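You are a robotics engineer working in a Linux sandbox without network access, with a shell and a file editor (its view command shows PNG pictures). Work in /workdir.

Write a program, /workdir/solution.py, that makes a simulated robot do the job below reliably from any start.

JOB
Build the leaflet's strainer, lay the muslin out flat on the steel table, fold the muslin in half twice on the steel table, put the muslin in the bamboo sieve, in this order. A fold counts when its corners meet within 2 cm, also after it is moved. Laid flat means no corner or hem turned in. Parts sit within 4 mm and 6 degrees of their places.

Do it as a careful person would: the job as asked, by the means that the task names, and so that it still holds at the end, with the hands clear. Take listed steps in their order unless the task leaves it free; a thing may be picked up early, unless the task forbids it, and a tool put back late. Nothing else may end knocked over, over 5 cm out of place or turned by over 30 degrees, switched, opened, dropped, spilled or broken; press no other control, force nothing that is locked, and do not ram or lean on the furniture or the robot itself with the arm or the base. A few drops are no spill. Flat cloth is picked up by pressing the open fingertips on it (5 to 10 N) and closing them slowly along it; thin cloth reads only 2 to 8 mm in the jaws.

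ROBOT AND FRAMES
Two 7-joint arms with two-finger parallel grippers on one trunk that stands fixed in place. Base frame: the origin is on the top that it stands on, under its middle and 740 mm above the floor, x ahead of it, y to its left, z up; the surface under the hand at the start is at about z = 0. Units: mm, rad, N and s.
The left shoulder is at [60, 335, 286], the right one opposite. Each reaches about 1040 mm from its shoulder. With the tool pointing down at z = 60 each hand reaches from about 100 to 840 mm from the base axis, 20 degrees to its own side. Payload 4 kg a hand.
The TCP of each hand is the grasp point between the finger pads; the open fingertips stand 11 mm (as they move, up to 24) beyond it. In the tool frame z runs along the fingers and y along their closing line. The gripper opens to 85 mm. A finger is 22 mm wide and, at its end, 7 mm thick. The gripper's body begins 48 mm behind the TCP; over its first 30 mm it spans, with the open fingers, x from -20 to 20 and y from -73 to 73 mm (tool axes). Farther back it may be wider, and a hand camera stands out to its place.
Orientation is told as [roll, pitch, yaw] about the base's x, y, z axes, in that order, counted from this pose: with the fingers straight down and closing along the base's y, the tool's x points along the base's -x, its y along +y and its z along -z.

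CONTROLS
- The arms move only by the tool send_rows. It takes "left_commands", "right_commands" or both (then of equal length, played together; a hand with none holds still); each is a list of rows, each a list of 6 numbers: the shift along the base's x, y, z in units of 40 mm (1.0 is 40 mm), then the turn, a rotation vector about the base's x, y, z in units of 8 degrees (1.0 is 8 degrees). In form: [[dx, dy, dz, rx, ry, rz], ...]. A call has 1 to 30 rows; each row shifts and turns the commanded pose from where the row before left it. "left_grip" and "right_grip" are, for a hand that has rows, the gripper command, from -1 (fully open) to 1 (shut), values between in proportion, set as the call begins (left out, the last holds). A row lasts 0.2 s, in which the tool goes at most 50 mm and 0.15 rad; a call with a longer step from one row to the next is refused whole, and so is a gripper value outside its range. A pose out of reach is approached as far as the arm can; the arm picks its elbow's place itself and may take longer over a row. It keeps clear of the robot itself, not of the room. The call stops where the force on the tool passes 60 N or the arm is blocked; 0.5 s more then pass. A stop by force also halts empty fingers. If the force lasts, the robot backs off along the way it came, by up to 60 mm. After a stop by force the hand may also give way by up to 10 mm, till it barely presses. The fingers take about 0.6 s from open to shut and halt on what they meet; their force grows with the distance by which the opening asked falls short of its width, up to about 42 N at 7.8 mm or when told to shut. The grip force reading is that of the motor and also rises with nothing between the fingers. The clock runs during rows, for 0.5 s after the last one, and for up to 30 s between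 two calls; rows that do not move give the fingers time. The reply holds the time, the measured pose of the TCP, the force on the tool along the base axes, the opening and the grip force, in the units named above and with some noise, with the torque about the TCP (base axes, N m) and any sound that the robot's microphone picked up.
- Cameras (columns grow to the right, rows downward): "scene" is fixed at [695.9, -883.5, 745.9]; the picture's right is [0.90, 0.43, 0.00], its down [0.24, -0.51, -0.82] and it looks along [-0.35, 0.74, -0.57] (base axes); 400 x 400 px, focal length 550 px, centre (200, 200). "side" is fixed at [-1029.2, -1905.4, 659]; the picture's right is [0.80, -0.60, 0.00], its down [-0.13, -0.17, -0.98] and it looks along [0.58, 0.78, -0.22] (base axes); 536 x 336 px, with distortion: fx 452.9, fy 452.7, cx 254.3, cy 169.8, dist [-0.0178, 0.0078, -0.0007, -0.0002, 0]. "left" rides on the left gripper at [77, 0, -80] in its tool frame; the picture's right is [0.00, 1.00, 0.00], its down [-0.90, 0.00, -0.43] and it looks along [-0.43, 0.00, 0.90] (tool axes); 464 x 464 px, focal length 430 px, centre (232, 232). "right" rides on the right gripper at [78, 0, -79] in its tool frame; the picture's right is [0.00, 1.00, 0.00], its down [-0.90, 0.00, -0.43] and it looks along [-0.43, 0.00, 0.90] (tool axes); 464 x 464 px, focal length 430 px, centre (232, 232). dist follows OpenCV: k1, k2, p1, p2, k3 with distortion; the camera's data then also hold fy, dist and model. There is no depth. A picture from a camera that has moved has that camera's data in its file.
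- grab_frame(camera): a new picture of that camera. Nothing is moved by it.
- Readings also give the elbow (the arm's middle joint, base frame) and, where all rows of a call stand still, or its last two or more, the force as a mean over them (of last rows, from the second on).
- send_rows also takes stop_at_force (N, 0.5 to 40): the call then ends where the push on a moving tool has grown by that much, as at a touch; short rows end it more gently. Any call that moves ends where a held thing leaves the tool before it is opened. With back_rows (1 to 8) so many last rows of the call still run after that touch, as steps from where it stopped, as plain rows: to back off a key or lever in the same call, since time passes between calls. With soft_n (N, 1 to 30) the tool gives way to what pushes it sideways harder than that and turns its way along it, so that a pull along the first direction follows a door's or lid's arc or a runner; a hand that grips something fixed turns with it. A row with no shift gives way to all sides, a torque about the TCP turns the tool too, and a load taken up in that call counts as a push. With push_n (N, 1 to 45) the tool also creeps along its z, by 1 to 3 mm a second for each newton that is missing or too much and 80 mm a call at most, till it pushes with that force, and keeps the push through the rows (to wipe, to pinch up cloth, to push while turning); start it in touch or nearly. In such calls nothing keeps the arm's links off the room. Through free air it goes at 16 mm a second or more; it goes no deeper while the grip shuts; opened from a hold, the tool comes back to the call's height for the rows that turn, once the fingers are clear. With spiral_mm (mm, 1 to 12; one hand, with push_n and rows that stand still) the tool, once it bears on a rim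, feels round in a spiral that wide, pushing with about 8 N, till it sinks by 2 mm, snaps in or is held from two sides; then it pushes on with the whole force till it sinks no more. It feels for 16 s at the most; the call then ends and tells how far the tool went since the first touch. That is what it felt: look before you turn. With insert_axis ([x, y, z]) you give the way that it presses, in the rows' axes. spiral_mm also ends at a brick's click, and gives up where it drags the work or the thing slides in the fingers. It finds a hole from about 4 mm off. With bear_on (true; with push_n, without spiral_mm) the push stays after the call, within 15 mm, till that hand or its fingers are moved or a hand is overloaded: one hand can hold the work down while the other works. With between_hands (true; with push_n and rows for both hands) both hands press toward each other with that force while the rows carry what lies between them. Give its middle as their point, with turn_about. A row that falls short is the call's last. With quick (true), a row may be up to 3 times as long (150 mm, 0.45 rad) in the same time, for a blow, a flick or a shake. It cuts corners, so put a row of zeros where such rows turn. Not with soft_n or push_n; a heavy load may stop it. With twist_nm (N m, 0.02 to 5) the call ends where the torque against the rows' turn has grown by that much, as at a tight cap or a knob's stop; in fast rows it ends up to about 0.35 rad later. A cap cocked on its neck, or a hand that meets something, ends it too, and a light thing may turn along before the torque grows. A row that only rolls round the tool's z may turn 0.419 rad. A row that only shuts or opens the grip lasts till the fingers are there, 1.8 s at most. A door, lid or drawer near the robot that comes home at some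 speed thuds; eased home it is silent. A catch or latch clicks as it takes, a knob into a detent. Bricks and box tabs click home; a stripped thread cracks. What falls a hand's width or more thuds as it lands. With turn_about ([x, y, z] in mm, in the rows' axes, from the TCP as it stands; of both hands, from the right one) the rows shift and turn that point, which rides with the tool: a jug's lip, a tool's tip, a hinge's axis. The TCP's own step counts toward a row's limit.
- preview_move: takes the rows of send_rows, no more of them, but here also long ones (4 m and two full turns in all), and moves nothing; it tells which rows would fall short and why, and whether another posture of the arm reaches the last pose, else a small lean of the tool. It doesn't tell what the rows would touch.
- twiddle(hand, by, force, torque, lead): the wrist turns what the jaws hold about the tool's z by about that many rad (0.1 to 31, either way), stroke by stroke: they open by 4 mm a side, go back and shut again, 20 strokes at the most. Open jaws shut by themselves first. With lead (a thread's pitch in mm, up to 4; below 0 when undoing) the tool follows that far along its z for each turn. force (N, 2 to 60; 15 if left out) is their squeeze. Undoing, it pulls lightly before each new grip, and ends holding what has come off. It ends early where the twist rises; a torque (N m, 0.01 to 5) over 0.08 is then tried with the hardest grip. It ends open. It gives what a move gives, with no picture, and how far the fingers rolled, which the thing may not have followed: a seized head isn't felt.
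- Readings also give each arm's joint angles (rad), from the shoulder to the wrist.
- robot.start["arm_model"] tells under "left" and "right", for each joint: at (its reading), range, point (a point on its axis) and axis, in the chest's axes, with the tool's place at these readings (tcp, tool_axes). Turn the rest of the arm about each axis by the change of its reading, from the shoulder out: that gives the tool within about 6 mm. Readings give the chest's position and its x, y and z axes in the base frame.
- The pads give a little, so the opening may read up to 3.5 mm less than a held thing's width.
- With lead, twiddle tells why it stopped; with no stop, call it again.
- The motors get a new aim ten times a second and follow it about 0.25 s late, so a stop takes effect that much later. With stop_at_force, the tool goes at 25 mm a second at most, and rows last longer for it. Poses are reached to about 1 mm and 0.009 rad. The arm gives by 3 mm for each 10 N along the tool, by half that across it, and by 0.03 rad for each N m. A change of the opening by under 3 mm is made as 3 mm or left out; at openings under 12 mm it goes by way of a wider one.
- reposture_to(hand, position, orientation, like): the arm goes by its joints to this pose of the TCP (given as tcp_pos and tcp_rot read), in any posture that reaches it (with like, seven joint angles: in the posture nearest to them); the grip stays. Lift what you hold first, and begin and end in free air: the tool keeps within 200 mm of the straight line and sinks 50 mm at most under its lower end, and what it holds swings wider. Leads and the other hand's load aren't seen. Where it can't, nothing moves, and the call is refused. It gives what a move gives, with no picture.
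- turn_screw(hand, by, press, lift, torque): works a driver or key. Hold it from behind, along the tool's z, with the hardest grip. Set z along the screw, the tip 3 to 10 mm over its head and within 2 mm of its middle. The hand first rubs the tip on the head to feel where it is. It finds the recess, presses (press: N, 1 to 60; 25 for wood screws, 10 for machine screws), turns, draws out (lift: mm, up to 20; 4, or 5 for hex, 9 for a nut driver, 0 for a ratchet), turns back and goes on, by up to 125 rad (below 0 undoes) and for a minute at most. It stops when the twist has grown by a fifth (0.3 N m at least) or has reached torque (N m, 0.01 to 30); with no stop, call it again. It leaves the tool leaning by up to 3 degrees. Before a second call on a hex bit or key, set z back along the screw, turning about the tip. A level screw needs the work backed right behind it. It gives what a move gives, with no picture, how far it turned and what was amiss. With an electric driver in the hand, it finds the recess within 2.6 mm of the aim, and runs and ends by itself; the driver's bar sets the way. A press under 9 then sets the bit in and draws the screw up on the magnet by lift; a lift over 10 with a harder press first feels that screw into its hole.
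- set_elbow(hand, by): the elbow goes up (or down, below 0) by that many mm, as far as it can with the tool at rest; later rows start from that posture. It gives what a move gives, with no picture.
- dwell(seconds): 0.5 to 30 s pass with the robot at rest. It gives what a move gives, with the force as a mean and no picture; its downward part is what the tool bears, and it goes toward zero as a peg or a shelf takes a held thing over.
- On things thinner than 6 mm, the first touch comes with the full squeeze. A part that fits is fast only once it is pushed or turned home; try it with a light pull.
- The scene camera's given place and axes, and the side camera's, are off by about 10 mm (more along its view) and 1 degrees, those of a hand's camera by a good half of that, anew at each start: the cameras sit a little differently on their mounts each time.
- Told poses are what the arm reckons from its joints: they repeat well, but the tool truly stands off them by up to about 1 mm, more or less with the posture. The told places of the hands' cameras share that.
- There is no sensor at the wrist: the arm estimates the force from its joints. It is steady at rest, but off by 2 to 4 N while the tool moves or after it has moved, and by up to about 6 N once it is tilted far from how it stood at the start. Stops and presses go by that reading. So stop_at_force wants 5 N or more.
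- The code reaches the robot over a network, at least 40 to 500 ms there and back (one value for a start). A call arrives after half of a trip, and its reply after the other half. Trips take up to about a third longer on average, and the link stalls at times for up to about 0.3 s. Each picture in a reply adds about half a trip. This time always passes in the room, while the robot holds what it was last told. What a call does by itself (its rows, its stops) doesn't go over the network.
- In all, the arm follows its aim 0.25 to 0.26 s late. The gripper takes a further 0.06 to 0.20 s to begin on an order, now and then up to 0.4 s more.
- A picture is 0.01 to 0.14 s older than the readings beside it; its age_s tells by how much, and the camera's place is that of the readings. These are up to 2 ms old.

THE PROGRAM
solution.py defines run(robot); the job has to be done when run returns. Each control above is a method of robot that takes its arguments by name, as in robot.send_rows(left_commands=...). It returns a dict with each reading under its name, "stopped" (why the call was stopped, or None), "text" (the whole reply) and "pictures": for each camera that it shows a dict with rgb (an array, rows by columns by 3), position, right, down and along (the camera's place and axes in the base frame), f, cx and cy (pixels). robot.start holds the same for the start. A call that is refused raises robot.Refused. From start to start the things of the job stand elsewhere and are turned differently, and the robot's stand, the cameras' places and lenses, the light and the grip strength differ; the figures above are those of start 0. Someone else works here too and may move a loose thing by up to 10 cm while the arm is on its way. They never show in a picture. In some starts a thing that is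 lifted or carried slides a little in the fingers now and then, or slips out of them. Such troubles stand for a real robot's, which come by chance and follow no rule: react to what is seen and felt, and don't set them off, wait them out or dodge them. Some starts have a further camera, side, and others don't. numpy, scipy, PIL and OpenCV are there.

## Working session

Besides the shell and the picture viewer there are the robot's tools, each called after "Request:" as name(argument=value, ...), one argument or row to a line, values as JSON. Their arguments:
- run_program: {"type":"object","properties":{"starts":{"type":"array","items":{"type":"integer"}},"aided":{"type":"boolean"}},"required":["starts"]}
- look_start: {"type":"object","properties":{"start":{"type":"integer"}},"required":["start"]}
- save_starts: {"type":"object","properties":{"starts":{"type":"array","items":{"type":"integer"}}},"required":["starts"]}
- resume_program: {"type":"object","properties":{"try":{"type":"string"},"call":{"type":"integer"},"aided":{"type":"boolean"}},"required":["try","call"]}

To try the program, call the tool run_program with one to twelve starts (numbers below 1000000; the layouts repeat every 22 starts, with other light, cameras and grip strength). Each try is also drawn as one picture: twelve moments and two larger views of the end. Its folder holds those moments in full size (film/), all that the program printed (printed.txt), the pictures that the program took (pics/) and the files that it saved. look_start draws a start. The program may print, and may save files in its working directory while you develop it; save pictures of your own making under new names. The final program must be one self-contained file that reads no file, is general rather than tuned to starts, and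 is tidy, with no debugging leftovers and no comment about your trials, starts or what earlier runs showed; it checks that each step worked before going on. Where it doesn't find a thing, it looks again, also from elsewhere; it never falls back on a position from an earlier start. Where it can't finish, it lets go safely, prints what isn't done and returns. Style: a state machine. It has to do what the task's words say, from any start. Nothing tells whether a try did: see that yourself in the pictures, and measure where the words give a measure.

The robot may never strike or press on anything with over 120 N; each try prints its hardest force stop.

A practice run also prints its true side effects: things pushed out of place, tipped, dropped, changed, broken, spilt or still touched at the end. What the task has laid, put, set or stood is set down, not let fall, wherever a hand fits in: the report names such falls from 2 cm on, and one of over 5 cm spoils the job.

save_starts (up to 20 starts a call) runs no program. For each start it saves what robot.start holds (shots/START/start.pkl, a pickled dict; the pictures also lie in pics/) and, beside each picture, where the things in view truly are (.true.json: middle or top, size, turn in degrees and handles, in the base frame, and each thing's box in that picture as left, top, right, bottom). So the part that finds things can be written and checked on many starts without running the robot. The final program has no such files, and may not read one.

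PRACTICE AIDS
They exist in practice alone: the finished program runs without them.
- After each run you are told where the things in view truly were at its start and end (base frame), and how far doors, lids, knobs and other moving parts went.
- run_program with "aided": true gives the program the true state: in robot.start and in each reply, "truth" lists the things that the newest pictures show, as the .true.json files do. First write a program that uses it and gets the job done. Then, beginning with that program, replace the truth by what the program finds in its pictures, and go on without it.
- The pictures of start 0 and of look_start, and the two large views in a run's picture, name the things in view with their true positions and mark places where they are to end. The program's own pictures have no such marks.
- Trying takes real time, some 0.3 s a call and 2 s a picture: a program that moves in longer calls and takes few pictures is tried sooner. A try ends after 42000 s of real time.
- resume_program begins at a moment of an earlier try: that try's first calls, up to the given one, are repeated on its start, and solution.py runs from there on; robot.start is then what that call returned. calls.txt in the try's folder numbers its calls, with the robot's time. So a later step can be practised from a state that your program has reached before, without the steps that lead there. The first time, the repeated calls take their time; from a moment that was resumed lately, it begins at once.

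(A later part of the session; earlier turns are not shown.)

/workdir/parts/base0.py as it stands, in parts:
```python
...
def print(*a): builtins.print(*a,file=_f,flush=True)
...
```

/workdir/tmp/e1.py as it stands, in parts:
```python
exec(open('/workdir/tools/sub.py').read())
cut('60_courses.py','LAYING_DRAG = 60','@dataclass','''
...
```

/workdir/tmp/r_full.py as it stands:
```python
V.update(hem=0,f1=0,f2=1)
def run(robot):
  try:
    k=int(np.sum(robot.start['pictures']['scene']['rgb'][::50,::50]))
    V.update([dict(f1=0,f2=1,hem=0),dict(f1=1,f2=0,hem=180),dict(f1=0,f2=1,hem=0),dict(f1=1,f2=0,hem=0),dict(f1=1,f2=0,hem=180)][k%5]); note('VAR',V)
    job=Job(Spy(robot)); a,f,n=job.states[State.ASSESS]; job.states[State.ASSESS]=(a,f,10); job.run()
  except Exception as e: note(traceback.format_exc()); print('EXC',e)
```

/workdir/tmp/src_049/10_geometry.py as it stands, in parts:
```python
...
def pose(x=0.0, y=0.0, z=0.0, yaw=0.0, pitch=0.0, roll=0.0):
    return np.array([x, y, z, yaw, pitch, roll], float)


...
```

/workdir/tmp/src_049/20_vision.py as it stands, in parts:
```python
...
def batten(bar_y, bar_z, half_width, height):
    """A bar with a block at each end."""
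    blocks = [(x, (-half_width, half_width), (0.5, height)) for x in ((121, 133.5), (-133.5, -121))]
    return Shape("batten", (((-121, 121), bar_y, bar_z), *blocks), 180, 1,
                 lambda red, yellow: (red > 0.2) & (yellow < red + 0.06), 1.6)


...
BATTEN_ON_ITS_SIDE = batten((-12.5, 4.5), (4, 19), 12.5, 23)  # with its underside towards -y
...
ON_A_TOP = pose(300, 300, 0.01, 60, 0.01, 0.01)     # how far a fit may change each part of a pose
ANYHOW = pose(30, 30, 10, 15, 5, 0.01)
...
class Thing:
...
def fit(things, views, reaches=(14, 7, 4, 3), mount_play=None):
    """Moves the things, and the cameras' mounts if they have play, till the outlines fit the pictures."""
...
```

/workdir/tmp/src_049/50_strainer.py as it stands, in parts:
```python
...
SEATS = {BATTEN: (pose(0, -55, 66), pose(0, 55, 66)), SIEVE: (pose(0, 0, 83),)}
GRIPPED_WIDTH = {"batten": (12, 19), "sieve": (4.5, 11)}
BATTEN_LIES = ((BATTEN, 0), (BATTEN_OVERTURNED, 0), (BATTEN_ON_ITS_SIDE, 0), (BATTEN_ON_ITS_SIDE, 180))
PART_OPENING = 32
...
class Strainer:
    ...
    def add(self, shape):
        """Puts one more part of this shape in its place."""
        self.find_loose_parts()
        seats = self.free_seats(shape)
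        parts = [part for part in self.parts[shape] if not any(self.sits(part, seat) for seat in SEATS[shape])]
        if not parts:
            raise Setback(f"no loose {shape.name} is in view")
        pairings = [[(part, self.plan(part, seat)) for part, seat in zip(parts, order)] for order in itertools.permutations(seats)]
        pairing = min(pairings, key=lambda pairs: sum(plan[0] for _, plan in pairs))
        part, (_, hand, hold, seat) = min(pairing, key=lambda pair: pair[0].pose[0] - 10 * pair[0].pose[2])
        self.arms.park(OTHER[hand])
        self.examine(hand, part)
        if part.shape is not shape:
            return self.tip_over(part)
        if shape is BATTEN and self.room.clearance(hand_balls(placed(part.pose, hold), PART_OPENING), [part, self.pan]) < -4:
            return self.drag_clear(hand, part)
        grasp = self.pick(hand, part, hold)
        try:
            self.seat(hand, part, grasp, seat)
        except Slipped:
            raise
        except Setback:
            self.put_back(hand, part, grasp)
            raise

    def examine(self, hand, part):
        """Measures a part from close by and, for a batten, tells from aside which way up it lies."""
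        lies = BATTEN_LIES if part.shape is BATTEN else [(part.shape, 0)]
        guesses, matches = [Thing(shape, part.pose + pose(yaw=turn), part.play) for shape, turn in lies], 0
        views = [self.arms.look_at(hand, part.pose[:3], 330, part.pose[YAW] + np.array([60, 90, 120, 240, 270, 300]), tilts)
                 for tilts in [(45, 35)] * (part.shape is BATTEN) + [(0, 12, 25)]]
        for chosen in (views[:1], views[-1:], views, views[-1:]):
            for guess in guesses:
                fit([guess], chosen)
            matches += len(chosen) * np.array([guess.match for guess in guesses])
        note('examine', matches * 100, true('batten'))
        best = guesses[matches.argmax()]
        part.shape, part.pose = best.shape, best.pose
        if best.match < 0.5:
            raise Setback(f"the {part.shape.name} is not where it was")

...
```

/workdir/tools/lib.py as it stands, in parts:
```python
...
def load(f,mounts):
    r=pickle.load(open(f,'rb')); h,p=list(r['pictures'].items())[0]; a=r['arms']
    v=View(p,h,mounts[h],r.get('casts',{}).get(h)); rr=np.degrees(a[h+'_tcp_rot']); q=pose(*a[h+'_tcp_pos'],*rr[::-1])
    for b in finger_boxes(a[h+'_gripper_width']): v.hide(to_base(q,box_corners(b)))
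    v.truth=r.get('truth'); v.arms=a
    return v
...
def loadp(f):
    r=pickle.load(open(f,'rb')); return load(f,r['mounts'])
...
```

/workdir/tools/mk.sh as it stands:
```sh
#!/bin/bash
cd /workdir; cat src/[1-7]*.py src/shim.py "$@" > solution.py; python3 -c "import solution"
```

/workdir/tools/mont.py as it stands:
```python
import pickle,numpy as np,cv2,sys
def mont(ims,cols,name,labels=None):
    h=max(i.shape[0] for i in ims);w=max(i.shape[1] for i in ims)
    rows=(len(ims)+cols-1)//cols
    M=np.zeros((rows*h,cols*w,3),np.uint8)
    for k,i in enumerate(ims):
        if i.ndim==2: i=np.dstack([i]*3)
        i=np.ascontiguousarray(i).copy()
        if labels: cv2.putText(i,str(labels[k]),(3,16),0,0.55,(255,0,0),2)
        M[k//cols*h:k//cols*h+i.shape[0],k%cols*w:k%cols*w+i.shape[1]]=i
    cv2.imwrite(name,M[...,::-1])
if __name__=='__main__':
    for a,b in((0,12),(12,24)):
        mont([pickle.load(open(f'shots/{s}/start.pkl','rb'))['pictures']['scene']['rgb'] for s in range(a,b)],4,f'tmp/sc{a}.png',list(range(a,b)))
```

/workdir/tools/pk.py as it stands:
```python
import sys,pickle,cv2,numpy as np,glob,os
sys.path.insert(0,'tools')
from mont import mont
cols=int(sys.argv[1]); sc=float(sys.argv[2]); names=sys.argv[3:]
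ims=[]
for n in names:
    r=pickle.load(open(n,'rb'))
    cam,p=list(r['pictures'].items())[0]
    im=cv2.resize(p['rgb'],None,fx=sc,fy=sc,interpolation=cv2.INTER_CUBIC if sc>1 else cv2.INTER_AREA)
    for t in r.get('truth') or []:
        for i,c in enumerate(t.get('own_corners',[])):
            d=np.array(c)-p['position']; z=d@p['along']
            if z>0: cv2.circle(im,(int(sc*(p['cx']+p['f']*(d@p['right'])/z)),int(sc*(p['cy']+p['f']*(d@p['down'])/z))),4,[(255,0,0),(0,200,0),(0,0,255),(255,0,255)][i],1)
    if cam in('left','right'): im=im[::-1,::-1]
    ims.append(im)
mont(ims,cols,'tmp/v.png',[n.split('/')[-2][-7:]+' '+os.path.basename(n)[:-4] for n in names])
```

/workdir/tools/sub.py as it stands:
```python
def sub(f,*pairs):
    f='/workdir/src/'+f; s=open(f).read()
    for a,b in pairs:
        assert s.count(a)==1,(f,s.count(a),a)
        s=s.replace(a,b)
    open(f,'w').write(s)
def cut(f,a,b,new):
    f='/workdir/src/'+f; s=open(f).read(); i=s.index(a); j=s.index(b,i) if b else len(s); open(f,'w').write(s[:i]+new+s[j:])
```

```bash
cd /workdir && grep -v "STATE\|panfit\|repost" runs/049_start99/log.txt | sed -E 's/ t[0-9]+ r[0-9]+\]/]/; s/ +/ /g' | cut -c1-140 | sed -n 16,34p; python3 - <<'E'
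import pickle
for f in ['104/p056','104/p077','97/p037','102/p038','103/p037']:
    a=pickle.load(open(f'runs/049_start{f}.pkl','rb'))['arms']
    for h in ('left','right'):
        if a[h+'_tcp_pos'][2]<150: print(f,h,a[h+'_tcp_pos'],a[h+'_tcp_rot'],a[h+'_contact_force'],a[h+'_joint angles'])
E
sed -n 56,62p runs/049_start104/calls.txt; python3 tools/pk.py 4 0.8 runs/049_start104/p{054,056}.pkl runs/049_start99/p{077,079,088,090}.pkl runs/049_start97/p037.pkl runs/049_start102/p038.pkl
```

```text
[106] SETBACK no loose batten is in view
[111] pan [ 340. -320.7 0. 0.3 0. 0. ] [(([ 340. , -265.9, 66.6, 0.3, -0. , -0. ]), (0.97))] [([340.0, -320.0, 38.0], 0.0, 0)] [([341.0, -26
[123] SETBACK no loose batten is in view
[128] pan [ 340. -320.7 0. 0.3 0. 0. ] [(([ 340. , -265.9, 66.7, 0.3, 0.1, -0. ]), (0.97))] [([340.0, -320.0, 38.0], 0.0, 0)] [([341.0, -266
[140] SETBACK no loose batten is in view
[145] pan [ 340.2 -320.7 0. 0.3 0. 0. ] [(([ 339.7, -368.4, 71.1, 175.4, -2.5, 0. ]), (0.64)), (([ 340.1, -265.9, 66.7, 0.3, 0. , -0. ]), (0
[156] examine [294.8 226.9 299.4 241.1] [([341.0, -266.0, 79.0], 0.0, 0), ([341.0, -362.0, 79.0], -5.0, 131)]
[156] SETBACK the batten is not where it was
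[160] pan [ 339.9 -320.6 0. 0.3 0. 0. ] [(([ 339.9, -265.8, 66.7, 0.3, 0.1, -0. ]), (0.98))] [([340.0, -320.0, 38.0], 0.0, 0)] [([341.0, -26
[172] SETBACK no loose batten is in view
[177] pan [ 339.9 -320.6 0. 0.3 0. 0. ] [(([ 339.5, -368.3, 71. , 175.4, -2.5, 0. ]), (0.63)), (([ 339.8, -265.8, 66.6, 0.3, 0.1, -0. ]), (0
[188] examine [296.1 226.4 301.9 241.5] [([341.0, -266.0, 79.0], 0.0, 0), ([341.0, -362.0, 79.0], -5.0, 131)]
[188] SETBACK the batten is not where it was
[192] pan [ 339.9 -320.5 0. 0.3 0. 0. ] [(([ 339.5, -368.2, 71.1, 175.4, -2.5, 0. ]), (0.62)), (([ 339.9, -265.7, 66.7, 0.2, -0. , -0. ]), (
[203] examine [297.1 220.7 301.8 242.5] [([341.0, -266.0, 79.0], 0.0, 0), ([341.0, -362.0, 79.0], -5.0, 131)]
[203] SETBACK the batten is not where it was
[207] pan [ 340.1 -320.8 0. 0.3 0. 0. ] [(([ 340. , -266. , 66.7, 0.3, 0.1, -0. ]), (0.97))] [([340.0, -320.0, 38.0], 0.0, 0)] [([341.0, -26
[220] SETBACK no loose batten is in view
[225] pan [ 340. -320.8 0. 0.3 0. 0. ] [(([ 340. , -266. , 66.7, 0.3, 0.1, -0. ]), (0.97))] [([340.0, -320.0, 38.0], 0.0, 0)] [([341.0, -266
104/p056 right [382.5, 235.2, 101.5] [0.004, 0.0, 1.661] [0.9, 0.0, -0.4] [1.101, 0.998, 0.138, 0.906, -0.126, 1.246, -2.466]
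104/p077 right [382.0, 235.1, 102.6] [-0.004, 0.0, 1.66] [1.3, -0.8, 0.0] [1.121, 0.995, 0.176, 0.913, -0.154, 1.243, -2.456]
97/p037 right [466.8, 250.8, 103.9] [0.004, -0.173, 1.571] [-0.7, 0.4, 0.3] [0.953, 1.047, 0.124, 0.808, -0.236, 1.166, -2.388]
102/p038 right [442.9, 306.7, 102.8] [0.002, 0.178, -1.943] [-0.4, -0.1, 0.1] [0.894, 1.169, -0.487, 0.616, 0.447, 1.241, 0.03]
103/p037 right [443.8, 241.2, 103.6] [0.0, -0.176, 1.635] [1.4, 0.1, -0.1] [0.946, 0.988, 0.049, 0.939, -0.176, 1.089, -2.354]
56 134.3 s grab_frame
57 135.6 s send_rows
58 137.3 s send_rows
59 138.9 s send_rows
60 145.3 s send_rows
61 151.7 s reposture_to
62 152.0 s grab_frame
```

View /workdir/tmp/v.png

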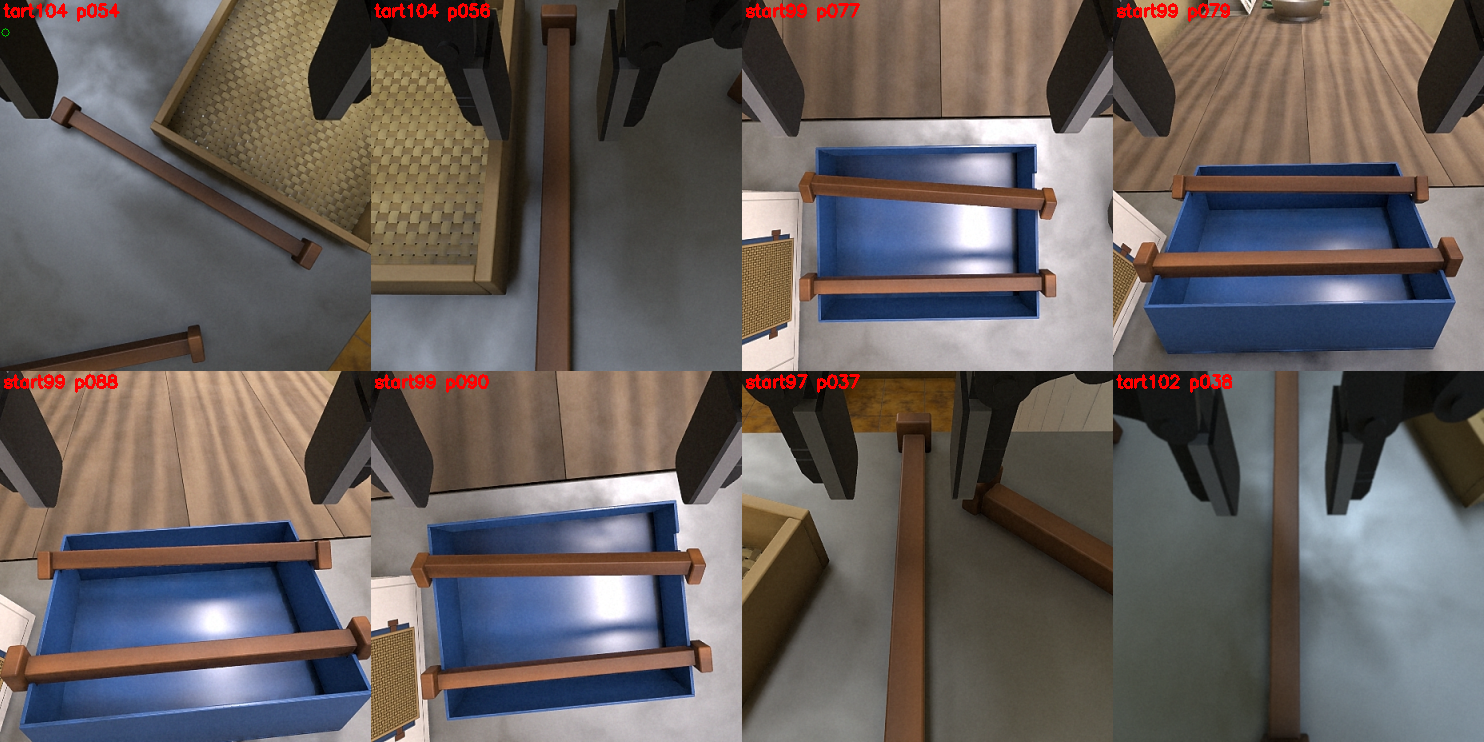

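```bash
cd /workdir && sed -n 100,278p src/20_vision.py
```

```text
    @cached_property
    def warmth(self):
        """Red against blue, little changed by shade."""
        r, _, b = cv2.split(cv2.GaussianBlur(self.balanced, (0, 0), 0.6))
        return (r - b) / (r + b + 250)


def finger_boxes(opening):
    """The room that the two fingers take, in the hand's frame."""
    return [((-15, 15), ((opening / 2 - 3) * side, (opening / 2 + thickness) * side), (opening / 7 + low, 45))
            for side in (-1, 1) for thickness, low in ((20, -27), (45, 0))]


# ---------------------------------------------------------------- rigid parts

@dataclass(frozen=True)
class Shape:
    name: str
    boxes: tuple               # each as its spans along x, y and z
    period: float              # the turn after which it looks the same
    warm: int = 1              # 1 where it is redder than the steel, -1 where it is bluer
    coloured: Callable = None  # tells from a pixel's tint whether it may be of this part
    bevel: float = 0.0

    @cached_property
    def size(self):
        return np.ptp(np.vstack([box_corners(box) for box in self.boxes]), axis=0)


def batten(bar_y, bar_z, half_width, height):
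    """A bar with a block at each end."""
    blocks = [(x, (-half_width, half_width), (0.5, height)) for x in ((121, 133.5), (-133.5, -121))]
    return Shape("batten", (((-121, 121), bar_y, bar_z), *blocks), 180, 1,
                 lambda red, yellow: (red > 0.2) & (yellow < red + 0.06), 1.6)


PAN = Shape("pan", (((-120, 120), (-95, 95), (0, 75)),), 180, -1,
            lambda red, yellow: red + yellow < -0.35)
SIEVE = Shape("sieve", (((-108, 108), (-108, 108), (0, 42)),), 90, 1,
              lambda red, yellow: (red > 0.08) & (red < 0.4) & (yellow > 0.27) & (yellow > red))
BATTEN = batten((-7.5, 7.5), (0.5, 17), 11.5, 25)
BATTEN_ON_ITS_SIDE = batten((-12.5, 4.5), (4, 19), 12.5, 23)  # with its underside towards -y
BATTEN_OVERTURNED = batten((-7.5, 7.5), (8, 25), 11.5, 25)
LEAFLET = Shape("leaflet", (((0, 8), (-210, 210), (0, 297)), ((0, 165), (-160, 160), (90, 200))), 360)
LEAFLET_LEAN = 26

ON_A_TOP = pose(300, 300, 0.01, 60, 0.01, 0.01)     # how far a fit may change each part of a pose
ANYHOW = pose(30, 30, 10, 15, 5, 0.01)
MOUNT_PLAY = pose(6, 6, 8, 0.7, 0.7, 0.7)
AIM_PLAY = pose(0.01, 0.01, 0.01, 0.01, 0.2, 0.2)


@dataclass(eq=False)
class Thing:
    shape: Shape
    pose: np.ndarray
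    play: np.ndarray = field(default_factory=ON_A_TOP.copy)
    seen: float = 0.0   # how much of its outline was in view: 1 is once round
    match: float = 0.0  # the share of that which lay on an edge in the picture

    @property
    def found(self):
        return self.seen > 0.45 and self.match > 0.6

    def solids(self, margin=0.0):
        return [to_base(self.pose, box_corners(np.array(box) + [-margin, margin])) for box in self.shape.boxes]


def outline_points(thing, view):
    """Points of the thing's silhouette in its own frame, and their outward normals in the picture."""
    cuts = np.multiply.outer(1 - np.eye(3), [1, -1]) * thing.shape.bevel
    corners = [np.unique(np.vstack([box_corners(box + cut) for cut in cuts]), axis=0) for box in thing.shape.boxes]
    pixels = [view.project(to_base(thing.pose, c)).astype(np.float32) for c in corners]
    hulls = [cv2.convexHull(p, returnPoints=False)[:, 0] for p in pixels]
    points, normals = [], []
    for k, hull in enumerate(hulls):
        others = [pixels[j][hulls[j]] for j in range(len(hulls)) if j != k]
        for a, b in zip(hull, np.roll(hull, -1)):
            edge = corners[k][b] - corners[k][a]
            count = int(min(length(edge) / 3, length(pixels[k][b] - pixels[k][a]) / 2.5))
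            along = corners[k][a] + np.outer((np.arange(count) + 1) / (count + 1), edge)
            normal = -across(unit(pixels[k][b] - pixels[k][a]))
            for point, pixel in zip(along, view.project(to_base(thing.pose, along))):
                if all(cv2.pointPolygonTest(other, tuple(pixel), True) < -2 for other in others):
                    points.append(point)
                    normals.append(normal)
    return np.reshape(points, (-1, 3)), np.reshape(normals, (-1, 2))


def find_edges(thing, view, reach):
    """Pairs the silhouette's points with the colour edges found within `reach` pixels of them."""
    points, normals = outline_points(thing, view)
    if not len(points):
        return points, normals, normals, 0.0, 0.0
    steps = np.arange(-reach - 1, reach + 1.01, 0.25)
    places = to_base(thing.pose, points)
    pixels = view.project(places)
    strides = normals * np.maximum(1, 330 / length(places - view.told_place))[:, None]
    lines = pixels[:, None] + steps[:, None] * strides[:, None]
    visible = sample(view.clear, lines).min(axis=1) > 0.99
    profile = sample(view.warmth, lines) * thing.shape.warm
    drop = profile[:, :-8] - profile[:, 8:]
    peak = (drop * (1 - 0.4 * np.abs(steps[4:-4]) / reach)).argmax(axis=1)
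    height = drop[np.arange(len(drop)), peak]
    near = np.abs(np.arange(drop.shape[1]) - peak[:, None]) <= 8
    weights = np.maximum(drop - 0.5 * height[:, None], 0) * near + 1e-12
    offsets = weights @ steps[4:-4] / weights.sum(axis=1)
    good = visible & (height > 0.014)
    found = pixels + offsets[:, None] * strides
    return points[good], normals[good], found[good], visible.mean(), (good & (np.abs(offsets) < 1.6)).mean()


def fit(things, views, reaches=(14, 7, 4, 3), mount_play=None):
    """Moves the things, and the cameras' mounts if they have play, till the outlines fit the pictures."""
    mounts = {id(view.mount): view.mount for view in views if mount_play is not None}
    unknowns = [thing.pose for thing in things] + list(mounts.values())
    first = np.array(unknowns)
    play = np.array([thing.play for thing in things] + [mount_play for _ in mounts])

    def misfit(change, edges, reach):
        values = first + change.reshape(-1, 6) * play
        mount_of = dict(zip(mounts, values[len(things):]))
        errors = np.concatenate([
            ((view.project(to_base(values[k], points), mount_of.get(id(view.mount))) - found) * normals).sum(axis=1)
            for k, view, (points, normals, found, _, _) in edges])
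        return np.concatenate([errors / (1 + (4 * errors / reach) ** 2) ** 0.35, 2 * change])

    for reach in reaches:
        edges = [(k, view, find_edges(thing, view, reach)) for k, thing in enumerate(things) for view in views]
        change = least_squares(misfit, ((unknowns - first) / play).ravel(), args=(edges, reach),
                               x_scale="jac", max_nfev=12).x
        for unknown, value in zip(unknowns, first + change.reshape(-1, 6) * play):
            unknown[:] = value
    for thing in things:
        seen, hit = np.sum([find_edges(thing, view, 3)[3:] for view in views], axis=0)
        thing.seen, thing.match = seen, hit / (seen + 1e-9)


def candidates(shape, views, z=0.0, count=3):
    """The likeliest places, by colour and size, of a part that stands at height z."""
    votes, seen = np.zeros((2,) + ROOM.points.shape[:2], np.float32)
    for view in views:
        colour, clear = view.from_above(shape.coloured(*view.tint), ROOM, z + shape.boxes[0][2][1])
        votes += (2 * colour - 1) * clear
        seen += clear
    votes /= np.maximum(seen, 1)
    half = np.array([shape.size[0], np.ptp(shape.boxes[0][1])]) / 2
    offsets = Grid((-180, -180), (181, 181), ROOM.cell).points
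    yaws, scores = np.arange(0, shape.period, 3.0), []
    for yaw in yaws:
        beyond = (np.abs(offsets @ axes_of(pose(yaw=yaw))[:2, :2]) - half).max(axis=-1)
        inside, rim = (beyond < 0) & (beyond > -30), (beyond > 5) & (beyond < 20)
        scores.append(cv2.filter2D(votes, -1, (inside / inside.sum() - rim / rim.sum()) / 2,
                                   borderType=cv2.BORDER_CONSTANT))
    best, turn, things = np.max(scores, axis=0), np.argmax(scores, axis=0), []
    while len(things) < count and best.max() > 0.35:
        cell = np.unravel_index(best.argmax(), best.shape)
        things.append(Thing(shape, pose(*ROOM.points[cell], z, yaws[turn[cell]])))
        local = to_local(things[-1].pose, at_height(ROOM.points, z))[..., :2]
        best[(np.abs(local) < half * [1.5, 1] + 14).all(axis=-1)] = 0
    return things


def find(shape, views, z=0.0, play=ON_A_TOP):
    """All parts of this shape that the views show standing at height z."""
    things = []
    for thing in candidates(shape, views, z):
        thing.play = play
        fit([thing], views)
        if thing.found and all(length((thing.pose - other.pose)[:2]) > 15 for other in things):
            things.append(thing)
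    return things


# ---------------------------------------------------------------- the room

def pale(red, yellow):
    return (np.abs(red) < 0.12) & (np.abs(yellow) < 0.22)
```

```bash
cd /workdir && cat > tmp/e.py <<'E'
exec(open('/workdir/tools/sub.py').read())
sub('20_vision.py',('def batten(bar_y, bar_z, half_width, height):','def batten(bar_y, bar_z, half_width, height, bevel=1.6):'),('red + 0.06), 1.6)','red + 0.06), bevel)'),
('''(8, 25), 11.5, 25)
''','''(8, 25), 11.5, 25)
BATTEN_ASLANT = batten((-10, 10), (2, 22), 14, 26, 9)          # half rolled over in a notch
'''),('self.match > 0.6','self.match > 0.52'))
sub('50_strainer.py',('(BATTEN_ON_ITS_SIDE, 180))','(BATTEN_ON_ITS_SIDE, 180), (BATTEN_ASLANT, 0))'),('[part, self.pan]) < -4','[part, self.pan]) < 1'))
E
python3 tmp/e.py; cat > tmp/t.py <<'E'
exec(open('/workdir/tools/lib.py').read())
for d,fs,p,play in (('99',(88,90),pose(339.4,-368.3,71.1,175.4,-2.5),ANYHOW),('99',(154,156),pose(339.4,-368.3,71.1,175.4,-2.5),ANYHOW),('99',(88,90),pose(340,-266,66.6,0),ANYHOW),('104',(52,54),pose(383,233,0,-85),ON_A_TOP),('97',(33,35),pose(465,250,0,-90),ON_A_TOP),('99',(65,67),pose(575,210,0,-91),ON_A_TOP)):
    views=[loadp(f'runs/049_start{d}/p{n:03d}.pkl') for n in fs]
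    g=[Thing(s,p+pose(yaw=t),play) for s,t in BATTEN_LIES]; m=0
    for ch in (views[:1],views[-1:],views,views[-1:]):
        for x in g: fit([x],ch)
        m+=len(ch)*np.array([x.match for x in g])
    print(d,m*100,g[m.argmax()].pose,g[m.argmax()].match)
E
python3 tmp/t.py; tools/mk.sh tmp/r_full.py
```

```text
99 [295.6 221.7 298.7 293.5 291.7] [ 328.  -403.2   35.9  180.7    2.7   -0. ] 0.4337349392599797
99 [296.1 226.9 299.1 242.1 352.5] [ 340.3 -364.9   75.3  175.6   -3.    -0. ] 0.8128078809605911
99 [496.2 439.8 429.1 432.3 395.4] [ 339.2 -265.7   68.6   -0.1   -1.1   -0. ] 0.9999999989999999
104 [415.1 352.3 201.4 199.1 211.9] [383.1 234.5  -0.  -85.    0.   -0. ] 0.9890710372028428
97 [428.6 382.9 303.1 292.8 216.4] [466.2 250.1   0.  -90.   -0.    0. ] 0.9792746104044673
99 [492.7 393.9 344.9 321.6 192.6] [575.4 211.2   0.  -90.8   0.    0. ] 0.9999999988850575
```

```bash
cd /workdir && sed -i 's/g=\[Thing(s,p+pose(yaw=t),play)/g=[Thing(s,p+pose(yaw=t))/' tmp/t.py && python3 tmp/t.py
```

```text
99 [255.6 228.4 220.7 201.6 324.1] [ 338.7 -364.4   71.1  175.8   -2.5    0. ] 0.7684729056354679
99 [242.3 227.8 222.4 203.1 320. ] [ 338.6 -364.8   71.1  175.3   -2.5   -0. ] 0.7487684721576354
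99 [497.4 399.8 364.9 381.9 326.8] [ 340.2 -265.1   66.6    0.2    0.    -0. ] 0.9999999989999999
104 [415.1 352.3 201.4 199.1 211.9] [383.1 234.5  -0.  -85.    0.   -0. ] 0.9890710372028428
97 [428.6 382.9 303.1 292.8 216.4] [466.2 250.1   0.  -90.   -0.    0. ] 0.9792746104044673
99 [492.7 393.9 344.9 321.6 192.6] [575.4 211.2   0.  -90.8   0.    0. ] 0.9999999988850575
```

```bash
cd /workdir && sed -i 's/Thing(shape, part.pose + pose(yaw=turn), part.play)/Thing(shape, part.pose + pose(yaw=turn))/; s/"batten": (12, 19)/"batten": (12, 22)/' src/50_strainer.py && tools/mk.sh tmp/r_full.py
```

```text
(no output)
```

Request:
run_program(
  starts=[99,104,108,109,110,111,112,113,114,115,116,117],
  aided=true,
)

```text
start 99: the program ran to its end; ended at 743 s after 307 calls; force stops 0; side effects: none; picture: runs/051_start99/film.png
truly, at the start (base frame, mm): sieve batten middle [460.0, 290.0, 13.0], turned -88.0 degrees; sieve batten middle [575.0, 210.0, 13.0], turned -91.0 degrees; bamboo sieve middle [311.0, 260.0, 21.0], turned 3.0 degrees; muslin middle [349.0, 15.0, 15.0], its own corners [[467.0, -4.0, 4.0], [419.0, 71.0, 1.0], [286.0, -18.0, 1.0], [314.0, -83.0, 3.0]], 24% lying open; steel table top [320.0, -4.0, 0.0], turned 90.0 degrees; bamboo sieve top [311.0, 260.0, 4.0], turned -177.0 degrees; strainer leaflet middle [605.0, -160.0, 133.0], turned -92.0 degrees; light switch rocker middle [735.0, 200.0, 453.0], turned to 7.0 degrees (shut -7.0, open 7.0); blue syrup pan middle [340.0, -320.0, 38.0], turned 0.0 degrees
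truly, at the end (base frame, mm): sieve batten middle [340.0, -266.0, 79.0], turned 0.0 degrees; sieve batten middle [343.0, -376.0, 79.0], turned 0.0 degrees; bamboo sieve middle [341.0, -322.0, 104.0], turned 0.0 degrees; muslin middle [332.0, 167.0, 2.0], its own corners [[300.0, 381.0, 10.0], [503.0, 195.0, 1.0], [372.0, -51.0, 3.0], [116.0, 130.0, 4.0]], 95% lying open; steel table top [320.0, -4.0, 0.0], turned 90.0 degrees; bamboo sieve top [341.0, -322.0, 87.0], turned -180.0 degrees; blue syrup pan middle [341.0, -321.0, 38.0], turned 0.0 degrees; strainer leaflet middle [606.0, -160.0, 133.0], turned -93.0 degrees; light switch rocker middle [735.0, 200.0, 453.0], turned to 7.0 degrees (shut -7.0, open 7.0)
truly, parts that move: light switch rocker turns from -7 (shut) to 7 (open) degrees: 7 at the start, 7 to 7 on the way, 7 at the end
Not done: laying the muslin out flat, folding the muslin twice, putting the muslin in the sieve.

start 104: the program ran to its end; ended at 796 s after 345 calls; force stops 0; side effects: none; picture: runs/051_start104/film.png
truly, at the start (base frame, mm): sieve batten middle [442.0, 219.0, 13.0], turned -84.0 degrees; sieve batten middle [590.0, 238.0, 13.0], turned -44.0 degrees; bamboo sieve middle [245.0, 278.0, 21.0], turned 6.0 degrees; muslin middle [298.0, -41.0, 14.0], its own corners [[413.0, -60.0, 3.0], [362.0, 12.0, 2.0], [226.0, -43.0, 1.0], [212.0, -123.0, 1.0]], 23% lying open; steel table top [320.0, -4.0, 0.0], turned 90.0 degrees; bamboo sieve top [245.0, 278.0, 4.0], turned -174.0 degrees; light switch rocker middle [735.0, 200.0, 453.0], turned to 7.0 degrees (shut -7.0, open 7.0); strainer leaflet middle [613.0, -194.0, 133.0], turned -93.0 degrees; blue syrup pan middle [340.0, -320.0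, 38.0], turned 0.0 degrees
truly, at the end (base frame, mm): sieve batten middle [341.0, -376.0, 79.0], turned 0.0 degrees; sieve batten middle [340.0, -265.0, 79.0], turned 0.0 degrees; bamboo sieve middle [341.0, -320.0, 104.0], turned 0.0 degrees; muslin middle [336.0, -324.0, 92.0], its own corners [[359.0, -399.0, 88.0], [393.0, -407.0, 88.0], [418.0, -395.0, 89.0], [411.0, -386.0, 89.0]], 25% lying open; steel table top [320.0, -4.0, 0.0], turned 90.0 degrees; bamboo sieve top [341.0, -320.0, 87.0], turned 180.0 degrees; blue syrup pan middle [340.0, -320.0, 38.0], turned 0.0 degrees; strainer leaflet middle [613.0, -194.0, 133.0], turned -93.0 degrees; light switch rocker middle [735.0, 200.0, 453.0], turned to 7.0 degrees (shut -7.0, open 7.0)
truly, parts that move: light switch rocker turns from -7 (shut) to 7 (open) degrees: 7 at the start, 7 to 7 on the way, 7 at the end
ADD_BATTEN: stopped in row 5 (right hand): the held thing left the tool; the commanded pose is now the measured one
ADD_BATTEN: stopped in row 10 (left hand): the held thing left the tool; the commanded pose is now the measured one
Done.

start 108: the program ran to its end; ended at 751 s after 319 calls; force stops 0; side effects: none; picture: runs/051_start108/film.png
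truly, at the start (base frame, mm): sieve batten middle [379.0, 173.0, 13.0], turned -89.0 degrees; sieve batten middle [500.0, 260.0, 13.0], turned -119.0 degrees; bamboo sieve middle [156.0, 148.0, 21.0], turned 91.0 degrees; muslin middle [295.0, -52.0, 15.0], its own corners [[404.0, -29.0, 12.0], [305.0, 64.0, 10.0], [294.0, -114.0, 29.0], [330.0, -192.0, 1.0]], 24% lying open; bamboo sieve top [156.0, 148.0, 4.0], turned -89.0 degrees; strainer leaflet middle [538.0, -112.0, 133.0], turned -87.0 degrees; light switch rocker middle [684.0, 150.0, 453.0], turned to 7.0 degrees (shut -7.0, open 7.0); blue syrup pan middle [290.0, -370.0, 38.0], turned 0.0 degrees
truly, at the end (base frame, mm): sieve batten middle [291.0, -426.0, 79.0], turned 0.0 degrees; sieve batten middle [290.0, -316.0, 79.0], turned 180.0 degrees; bamboo sieve middle [290.0, -369.0, 104.0], turned 90.0 degrees; muslin middle [295.0, -358.0, 92.0], its own corners [[216.0, -432.0, 101.0], [215.0, -426.0, 99.0], [233.0, -432.0, 88.0], [224.0, -421.0, 91.0]], 24% lying open; steel table top [270.0, -54.0, 0.0], turned 90.0 degrees; bamboo sieve top [290.0, -369.0, 87.0], turned 180.0 degrees; blue syrup pan middle [290.0, -370.0, 38.0], turned 0.0 degrees; light switch rocker middle [684.0, 150.0, 453.0], turned to 7.0 degrees (shut -7.0, open 7.0); strainer leaflet middle [538.0, -112.0, 133.0], turned -87.0 degrees
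truly, parts that move: light switch rocker turns from -7 (shut) to 7 (open) degrees: 7 at the start, 7 to 7 on the way, 7 at the end
Done.

start 109: the program ran to its end; ended at 726 s after 297 calls; force stops 0; side effects: none; picture: runs/051_start109/film.png
truly, at the start (base frame, mm): sieve batten middle [617.0, 275.0, 13.0], turned -107.0 degrees; sieve batten middle [465.0, 232.0, 13.0], turned -97.0 degrees; bamboo sieve middle [263.0, 221.0, 21.0], turned 10.0 degrees; muslin middle [279.0, -47.0, 15.0], its own corners [[398.0, -53.0, 1.0], [326.0, 3.0, 2.0], [189.0, -74.0, 1.0], [226.0, -156.0, 1.0]], 25% lying open; steel table top [320.0, -4.0, 0.0], turned 90.0 degrees; bamboo sieve top [263.0, 221.0, 4.0], turned -170.0 degrees; strainer leaflet middle [619.0, -98.0, 133.0], turned -88.0 degrees; light switch rocker middle [735.0, 200.0, 453.0], turned to 7.0 degrees (shut -7.0, open 7.0); blue syrup pan middle [340.0, -320.0, 38.0], turned 0.0 degrees
truly, at the end (base frame, mm): sieve batten middle [340.0, -264.0, 79.0], turned 180.0 degrees; sieve batten middle [341.0, -374.0, 79.0], turned 0.0 degrees; bamboo sieve middle [341.0, -318.0, 104.0], turned 0.0 degrees; muslin middle [397.0, 163.0, 3.0], its own corners [[553.0, 236.0, 8.0], [356.0, -2.0, 1.0], [347.0, 6.0, 16.0], [542.0, 242.0, 7.0]], 49% lying open; steel table top [320.0, -4.0, 0.0], turned 90.0 degrees; bamboo sieve top [341.0, -318.0, 87.0], turned 180.0 degrees; blue syrup pan middle [340.0, -319.0, 38.0], turned 0.0 degrees; light switch rocker middle [735.0, 200.0, 453.0], turned to 7.0 degrees (shut -7.0, open 7.0)
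truly, parts that move: light switch rocker turns from -7 (shut) to 7 (open) degrees: 7 at the start, 7 to 7 on the way, 7 at the end
Not done: folding the muslin twice, putting the muslin in the sieve.

start 110: the program ran to its end; ended at 650 s after 276 calls; force stops 0; side effects: none; picture: runs/051_start110/film.png
truly, at the start (base frame, mm): sieve batten middle [520.0, 203.0, 13.0], turned -94.0 degrees; sieve batten middle [342.0, 234.0, 13.0], turned -103.0 degrees; bamboo sieve middle [162.0, 147.0, 21.0], turned 3.0 degrees; muslin middle [270.0, -79.0, 14.0], its own corners [[385.0, -82.0, 1.0], [323.0, -18.0, 2.0], [193.0, -106.0, 1.0], [182.0, -171.0, 1.0]], 24% lying open; steel table top [320.0, -54.0, 0.0], turned 90.0 degrees; bamboo sieve top [162.0, 147.0, 4.0], turned -177.0 degrees; strainer leaflet middle [612.0, -175.0, 133.0], turned -95.0 degrees; light switch rocker middle [734.0, 150.0, 453.0], turned to 7.0 degrees (shut -7.0, open 7.0); blue syrup pan middle [340.0, -370.0, 38.0], turned 0.0 degrees
truly, at the end (base frame, mm): sieve batten middle [340.0, -425.0, 79.0], turned 0.0 degrees; sieve batten middle [340.0, -315.0, 79.0], turned 180.0 degrees; bamboo sieve middle [340.0, -369.0, 104.0], turned 0.0 degrees; muslin middle [379.0, 167.0, 7.0], its own corners [[304.0, 335.0, 5.0], [381.0, 131.0, 1.0], [520.0, 119.0, 31.0], [333.0, 118.0, 1.0]], 43% lying open; steel table top [320.0, -54.0, 0.0], turned 90.0 degrees; bamboo sieve top [340.0, -369.0, 87.0], turned -180.0 degrees; blue syrup pan middle [340.0, -370.0, 38.0], turned 0.0 degrees; strainer leaflet middle [612.0, -175.0, 133.0], turned -95.0 degrees; light switch rocker middle [734.0, 150.0, 453.0], turned to 7.0 degrees (shut -7.0,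 open 7.0)
truly, parts that move: light switch rocker turns from -7 (shut) to 7 (open) degrees: 7 at the start, 7 to 7 on the way, 7 at the end
Not done: laying the muslin out flat, folding the muslin twice, putting the muslin in the sieve.

start 111: the program ran to its end; ended at 961 s after 366 calls; force stops 0; side effects: none; picture: runs/051_start111/film.png
truly, at the start (base frame, mm): sieve batten middle [402.0, 360.0, 13.0], turned -88.0 degrees; sieve batten middle [502.0, 361.0, 13.0], turned -74.0 degrees; bamboo sieve middle [261.0, 332.0, 21.0], turned 0.0 degrees; muslin middle [304.0, 47.0, 17.0], its own corners [[406.0, 7.0, 1.0], [360.0, 85.0, 2.0], [201.0, 85.0, 1.0], [269.0, -52.0, 1.0]], 20% lying open; bamboo sieve top [261.0, 332.0, 4.0], turned -180.0 degrees; strainer leaflet middle [545.0, -37.0, 133.0], turned -93.0 degrees; light switch rocker middle [685.0, 250.0, 453.0], turned to 7.0 degrees (shut -7.0, open 7.0); blue syrup pan middle [290.0, -270.0, 38.0], turned 0.0 degrees
truly, at the end (base frame, mm): sieve batten middle [291.0, -214.0, 79.0], turned 0.0 degrees; sieve batten middle [290.0, -325.0, 79.0], turned 0.0 degrees; bamboo sieve middle [290.0, -269.0, 104.0], turned 0.0 degrees; muslin middle [409.0, 223.0, 5.0], its own corners [[484.0, 258.0, 28.0], [485.0, 260.0, 19.0], [506.0, 262.0, 5.0], [505.0, 267.0, 1.0]], 25% lying open; steel table top [270.0, 45.0, 0.0], turned 90.0 degrees; bamboo sieve top [290.0, -269.0, 87.0], turned -180.0 degrees; light switch rocker middle [685.0, 250.0, 453.0], turned to 7.0 degrees (shut -7.0, open 7.0); blue syrup pan middle [290.0, -270.0, 38.0], turned 0.0 degrees
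truly, parts that move: light switch rocker turns from -7 (shut) to 7 (open) degrees: 7 at the start, 7 to 7 on the way, 7 at the end
ADD_BATTEN: stopped in row 5 (left hand): the held thing left the tool; the commanded pose is now the measured one
Not done: putting the muslin in the sieve.

start 112: the program ran to its end; ended at 489 s after 230 calls; force stops 0; side effects: none; picture: runs/051_start112/film.png
truly, at the start (base frame, mm): sieve batten middle [411.0, 174.0, 13.0], turned -99.0 degrees; sieve batten middle [571.0, 226.0, 13.0], turned -63.0 degrees; bamboo sieve middle [206.0, 151.0, 21.0], turned -90.0 degrees; muslin middle [327.0, -89.0, 14.0], its own corners [[438.0, -74.0, 1.0], [353.0, -16.0, 1.0], [257.0, -122.0, 2.0], [345.0, -202.0, 2.0]], 23% lying open; steel table top [320.0, -54.0, 0.0], turned 90.0 degrees; bamboo sieve top [206.0, 151.0, 4.0], turned 90.0 degrees; strainer leaflet middle [595.0, -177.0, 133.0], turned -95.0 degrees; light switch rocker middle [734.0, 150.0, 453.0], turned to 7.0 degrees (shut -7.0, open 7.0); blue syrup pan middle [340.0, -370.0, 38.0], turned 0.0 degrees
truly, at the end (base frame, mm): sieve batten middle [339.0, -425.0, 79.0], turned -180.0 degrees; sieve batten middle [340.0, -315.0, 79.0], turned 0.0 degrees; bamboo sieve middle [340.0, -370.0, 104.0], turned -90.0 degrees; muslin middle [342.0, -365.0, 91.0], its own corners [[290.0, -429.0, 88.0], [296.0, -434.0, 89.0], [258.0, -441.0, 99.0], [271.0, -422.0, 103.0]], 28% lying open; steel table top [320.0, -54.0, 0.0], turned 90.0 degrees; bamboo sieve top [340.0, -370.0, 87.0], turned 180.0 degrees; blue syrup pan middle [340.0, -370.0, 38.0], turned 0.0 degrees; strainer leaflet middle [595.0, -177.0, 133.0], turned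 -95.0 degrees
truly, parts that move: light switch rocker turns from -7 (shut) to 7 (open) degrees: 7 at the start, 7 to 7 on the way, 7 at the end
Done.

start 113: the program ran to its end; ended at 758 s after 320 calls; force stops 0; side effects: none; picture: runs/051_start113/film.png
truly, at the start (base frame, mm): sieve batten middle [441.0, 201.0, 13.0], turned -97.0 degrees; sieve batten middle [594.0, 263.0, 13.0], turned -97.0 degrees; bamboo sieve middle [253.0, 229.0, 21.0], turned 81.0 degrees; muslin middle [241.0, -55.0, 17.0], its own corners [[346.0, -100.0, 1.0], [317.0, -1.0, 1.0], [139.0, -34.0, 1.0], [206.0, -158.0, 1.0]], 23% lying open; bamboo sieve top [253.0, 229.0, 4.0], turned -99.0 degrees; strainer leaflet middle [590.0, -122.0, 133.0], turned -89.0 degrees; light switch rocker middle [734.0, 150.0, 453.0], turned to 7.0 degrees (shut -7.0, open 7.0); blue syrup pan middle [340.0, -370.0, 38.0], turned 0.0 degrees
truly, at the end (base frame, mm): sieve batten middle [340.0, -425.0, 79.0], turned 180.0 degrees; sieve batten middle [594.0, 263.0, 13.0], turned -97.0 degrees; bamboo sieve middle [253.0, 229.0, 21.0], turned 81.0 degrees; muslin middle [241.0, -55.0, 17.0], its own corners [[346.0, -100.0, 1.0], [317.0, -1.0, 1.0], [139.0, -34.0, 1.0], [206.0, -158.0, 1.0]], 23% lying open; bamboo sieve top [253.0, 229.0, 4.0], turned -99.0 degrees; blue syrup pan middle [340.0, -370.0, 38.0], turned 0.0 degrees; strainer leaflet middle [590.0, -122.0, 133.0], turned -89.0 degrees; light switch rocker middle [734.0, 150.0, 453.0], turned to 7.0 degrees (shut -7.0, open 7.0)
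truly, parts that move: light switch rocker turns from -7 (shut) to 7 (open) degrees: 7 at the start, 7 to 7 on the way, 7 at the end
ADD_BATTEN: the fingers met something above the batten
ADD_BATTEN: the right hand fell short of its place
ADD_BATTEN: the right hand fell short of its place
ADD_BATTEN: the right hand fell short of its place
ADD_BATTEN: the right hand fell short of its place
ADD_BATTEN: the right hand fell short of its place
ADD_BATTEN: the right hand fell short of its place
ADD_BATTEN: the right hand fell short of its place
ADD_BATTEN: the right hand fell short of its place
ADD_BATTEN: the right hand fell short of its place
ADD_BATTEN: the right hand fell short of its place
ADD_BATTEN: the right hand fell short of its place
ADD_BATTEN: the right hand fell short of its place
ADD_BATTEN: the right hand fell short of its place
ADD_BATTEN: the right hand fell short of its place
Not done: building the strainer, laying the muslin out flat, folding the muslin twice, putting the muslin in the sieve.

start 114: the program ran to its end; ended at 796 s after 364 calls; force stops 0; side effects: none; picture: runs/051_start114/film.png
truly, at the start (base frame, mm): sieve batten middle [460.0, 294.0, 13.0], turned -87.0 degrees; sieve batten middle [596.0, 264.0, 13.0], turned -66.0 degrees; bamboo sieve middle [284.0, 243.0, 21.0], turned 165.0 degrees; muslin middle [324.0, -47.0, 14.0], its own corners [[443.0, -45.0, 1.0], [369.0, 4.0, 1.0], [231.0, -73.0, 1.0], [270.0, -164.0, 1.0]], 26% lying open; steel table top [320.0, -4.0, 0.0], turned 90.0 degrees; bamboo sieve top [284.0, 243.0, 4.0], turned -15.0 degrees; strainer leaflet middle [591.0, -132.0, 133.0], turned -88.0 degrees; blue syrup pan middle [340.0, -320.0, 38.0], turned 0.0 degrees
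truly, at the end (base frame, mm): sieve batten middle [341.0, -375.0, 79.0], turned 0.0 degrees; sieve batten middle [341.0, -265.0, 79.0], turned 0.0 degrees; bamboo sieve middle [341.0, -319.0, 104.0], turned -179.0 degrees; muslin middle [339.0, -319.0, 92.0], its own corners [[418.0, -261.0, 88.0], [415.0, -249.0, 100.0], [422.0, -256.0, 95.0], [407.0, -253.0, 88.0]], 25% lying open; steel table top [320.0, -4.0, 0.0], turned 90.0 degrees; bamboo sieve top [341.0, -319.0, 87.0], turned -179.0 degrees; blue syrup pan middle [340.0, -320.0, 38.0], turned 0.0 degrees; strainer leaflet middle [591.0, -132.0, 133.0], turned -88.0 degrees
ADD_BATTEN: the batten is not between the fingers
ADD_SIEVE: stopped in row 5 (right hand): the held thing left the tool; the commanded pose is now the measured one
Done.

start 115: the program ran to its end; ended at 1035 s after 422 calls; force stops 0; side effects: none; picture: runs/051_start115/film.png
truly, at the start (base frame, mm): sieve batten middle [433.0, 271.0, 13.0], turned -93.0 degrees; sieve batten middle [573.0, 263.0, 13.0], turned -107.0 degrees; bamboo sieve middle [277.0, 225.0, 21.0], turned 8.0 degrees; muslin middle [345.0, -60.0, 15.0], its own corners [[461.0, -95.0, 3.0], [402.0, -29.0, 1.0], [254.0, -65.0, 1.0], [276.0, -157.0, 1.0]], 25% lying open; steel table top [320.0, -4.0, 0.0], turned 90.0 degrees; bamboo sieve top [277.0, 225.0, 4.0], turned -172.0 degrees; strainer leaflet middle [576.0, -129.0, 133.0], turned -91.0 degrees; light switch rocker middle [735.0, 200.0, 453.0], turned to 7.0 degrees (shut -7.0, open 7.0); blue syrup pan middle [340.0, -320.0, 38.0], turned 0.0 degrees
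truly, at the end (base frame, mm): sieve batten middle [340.0, -376.0, 79.0], turned 0.0 degrees; sieve batten middle [340.0, -266.0, 79.0], turned 0.0 degrees; bamboo sieve middle [340.0, -319.0, 104.0], turned 0.0 degrees; muslin middle [370.0, 153.0, 2.0], its own corners [[314.0, 357.0, 7.0], [528.0, 247.0, 3.0], [357.0, -12.0, 4.0], [169.0, 83.0, 2.0]], 83% lying open; steel table top [320.0, -4.0, 0.0], turned 90.0 degrees; bamboo sieve top [340.0, -319.0, 87.0], turned -180.0 degrees; blue syrup pan middle [340.0, -321.0, 38.0], turned 0.0 degrees; light switch rocker middle [735.0, 200.0, 453.0], turned to 7.0 degrees (shut -7.0, open 7.0); strainer leaflet middle [576.0, -129.0, 133.0], turned -91.0 degrees
truly, parts that move: light switch rocker turns from -7 (shut) to 7 (open) degrees: 7 at the start, 7 to 7 on the way, 7 at the end
ADD_BATTEN: stopped in row 5 (left hand): the held thing left the tool; the commanded pose is now the measured one
ADD_BATTEN: stopped in row 5 (left hand): the held thing left the tool; the commanded pose is now the measured one
Not done: laying the muslin out flat, folding the muslin twice, putting the muslin in the sieve.

start 116: the program ran to its end; ended at 916 s after 388 calls; force stops 0; side effects: none; picture: runs/051_start116/film.png
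truly, at the start (base frame, mm): sieve batten middle [459.0, 272.0, 13.0], turned -90.0 degrees; sieve batten middle [621.0, 278.0, 13.0], turned -93.0 degrees; bamboo sieve middle [248.0, 204.0, 21.0], turned 9.0 degrees; muslin middle [382.0, -44.0, 13.0], its own corners [[496.0, -64.0, 1.0], [445.0, 15.0, 2.0], [317.0, -115.0, 1.0], [361.0, -146.0, 1.0]], 23% lying open; strainer leaflet middle [612.0, -137.0, 133.0], turned -88.0 degrees; blue syrup pan middle [340.0, -320.0, 38.0], turned 0.0 degrees; light switch rocker middle [735.0, 200.0, 453.0], turned to 7.0 degrees (shut -7.0, open 7.0)
truly, at the end (base frame, mm): sieve batten middle [339.0, -376.0, 79.0], turned 0.0 degrees; sieve batten middle [341.0, -265.0, 79.0], turned -180.0 degrees; bamboo sieve middle [340.0, -320.0, 104.0], turned 0.0 degrees; muslin middle [339.0, -318.0, 92.0], its own corners [[404.0, -362.0, 89.0], [410.0, -378.0, 102.0], [413.0, -392.0, 101.0], [386.0, -390.0, 100.0]], 24% lying open; bamboo sieve top [340.0, -320.0, 87.0], turned -180.0 degrees; blue syrup pan middle [340.0, -320.0, 38.0], turned 0.0 degrees; light switch rocker middle [735.0, 200.0, 453.0], turned to 7.0 degrees (shut -7.0, open 7.0); strainer leaflet middle [612.0, -137.0, 133.0], turned -88.0 degrees
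truly, parts that move: light switch rocker turns from -7 (shut) to 7 (open) degrees: 7 at the start, 7 to 7 on the way, 7 at the end
ADD_BATTEN: the batten is not between the fingers
ADD_BATTEN: stopped in row 4 (left hand): the held thing left the tool; the commanded pose is now the measured one
ADD_BATTEN: stopped in row 5 (left hand): the held thing left the tool; the commanded pose is now the measured one
Done.

start 117: the program ran to its end; ended at 538 s after 257 calls; force stops 0; side effects: none; picture: runs/051_start117/film.png
truly, at the start (base frame, mm): sieve batten middle [473.0, 302.0, 13.0], turned -90.0 degrees; sieve batten middle [592.0, 279.0, 13.0], turned 89.0 degrees; bamboo sieve middle [295.0, 264.0, 21.0], turned 170.0 degrees; muslin middle [302.0, -28.0, 11.0], its own corners [[416.0, -55.0, 1.0], [366.0, 20.0, 2.0], [212.0, -26.0, 1.0], [192.0, -157.0, 1.0]], 30% lying open; steel table top [320.0, -4.0, 0.0], turned 90.0 degrees; bamboo sieve top [295.0, 264.0, 4.0], turned -10.0 degrees; strainer leaflet middle [593.0, -94.0, 133.0], turned -91.0 degrees; blue syrup pan middle [340.0, -320.0, 38.0], turned 0.0 degrees
truly, at the end (base frame, mm): sieve batten middle [340.0, -375.0, 79.0], turned 0.0 degrees; sieve batten middle [340.0, -266.0, 79.0], turned 0.0 degrees; bamboo sieve middle [341.0, -320.0, 104.0], turned -180.0 degrees; muslin middle [338.0, -323.0, 94.0], its own corners [[406.0, -396.0, 98.0], [407.0, -396.0, 95.0], [419.0, -377.0, 98.0], [417.0, -348.0, 88.0]], 23% lying open; steel table top [320.0, -4.0, 0.0], turned 90.0 degrees; bamboo sieve top [341.0, -320.0, 87.0], turned -180.0 degrees; blue syrup pan middle [340.0, -320.0, 38.0], turned 0.0 degrees
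Done.
```

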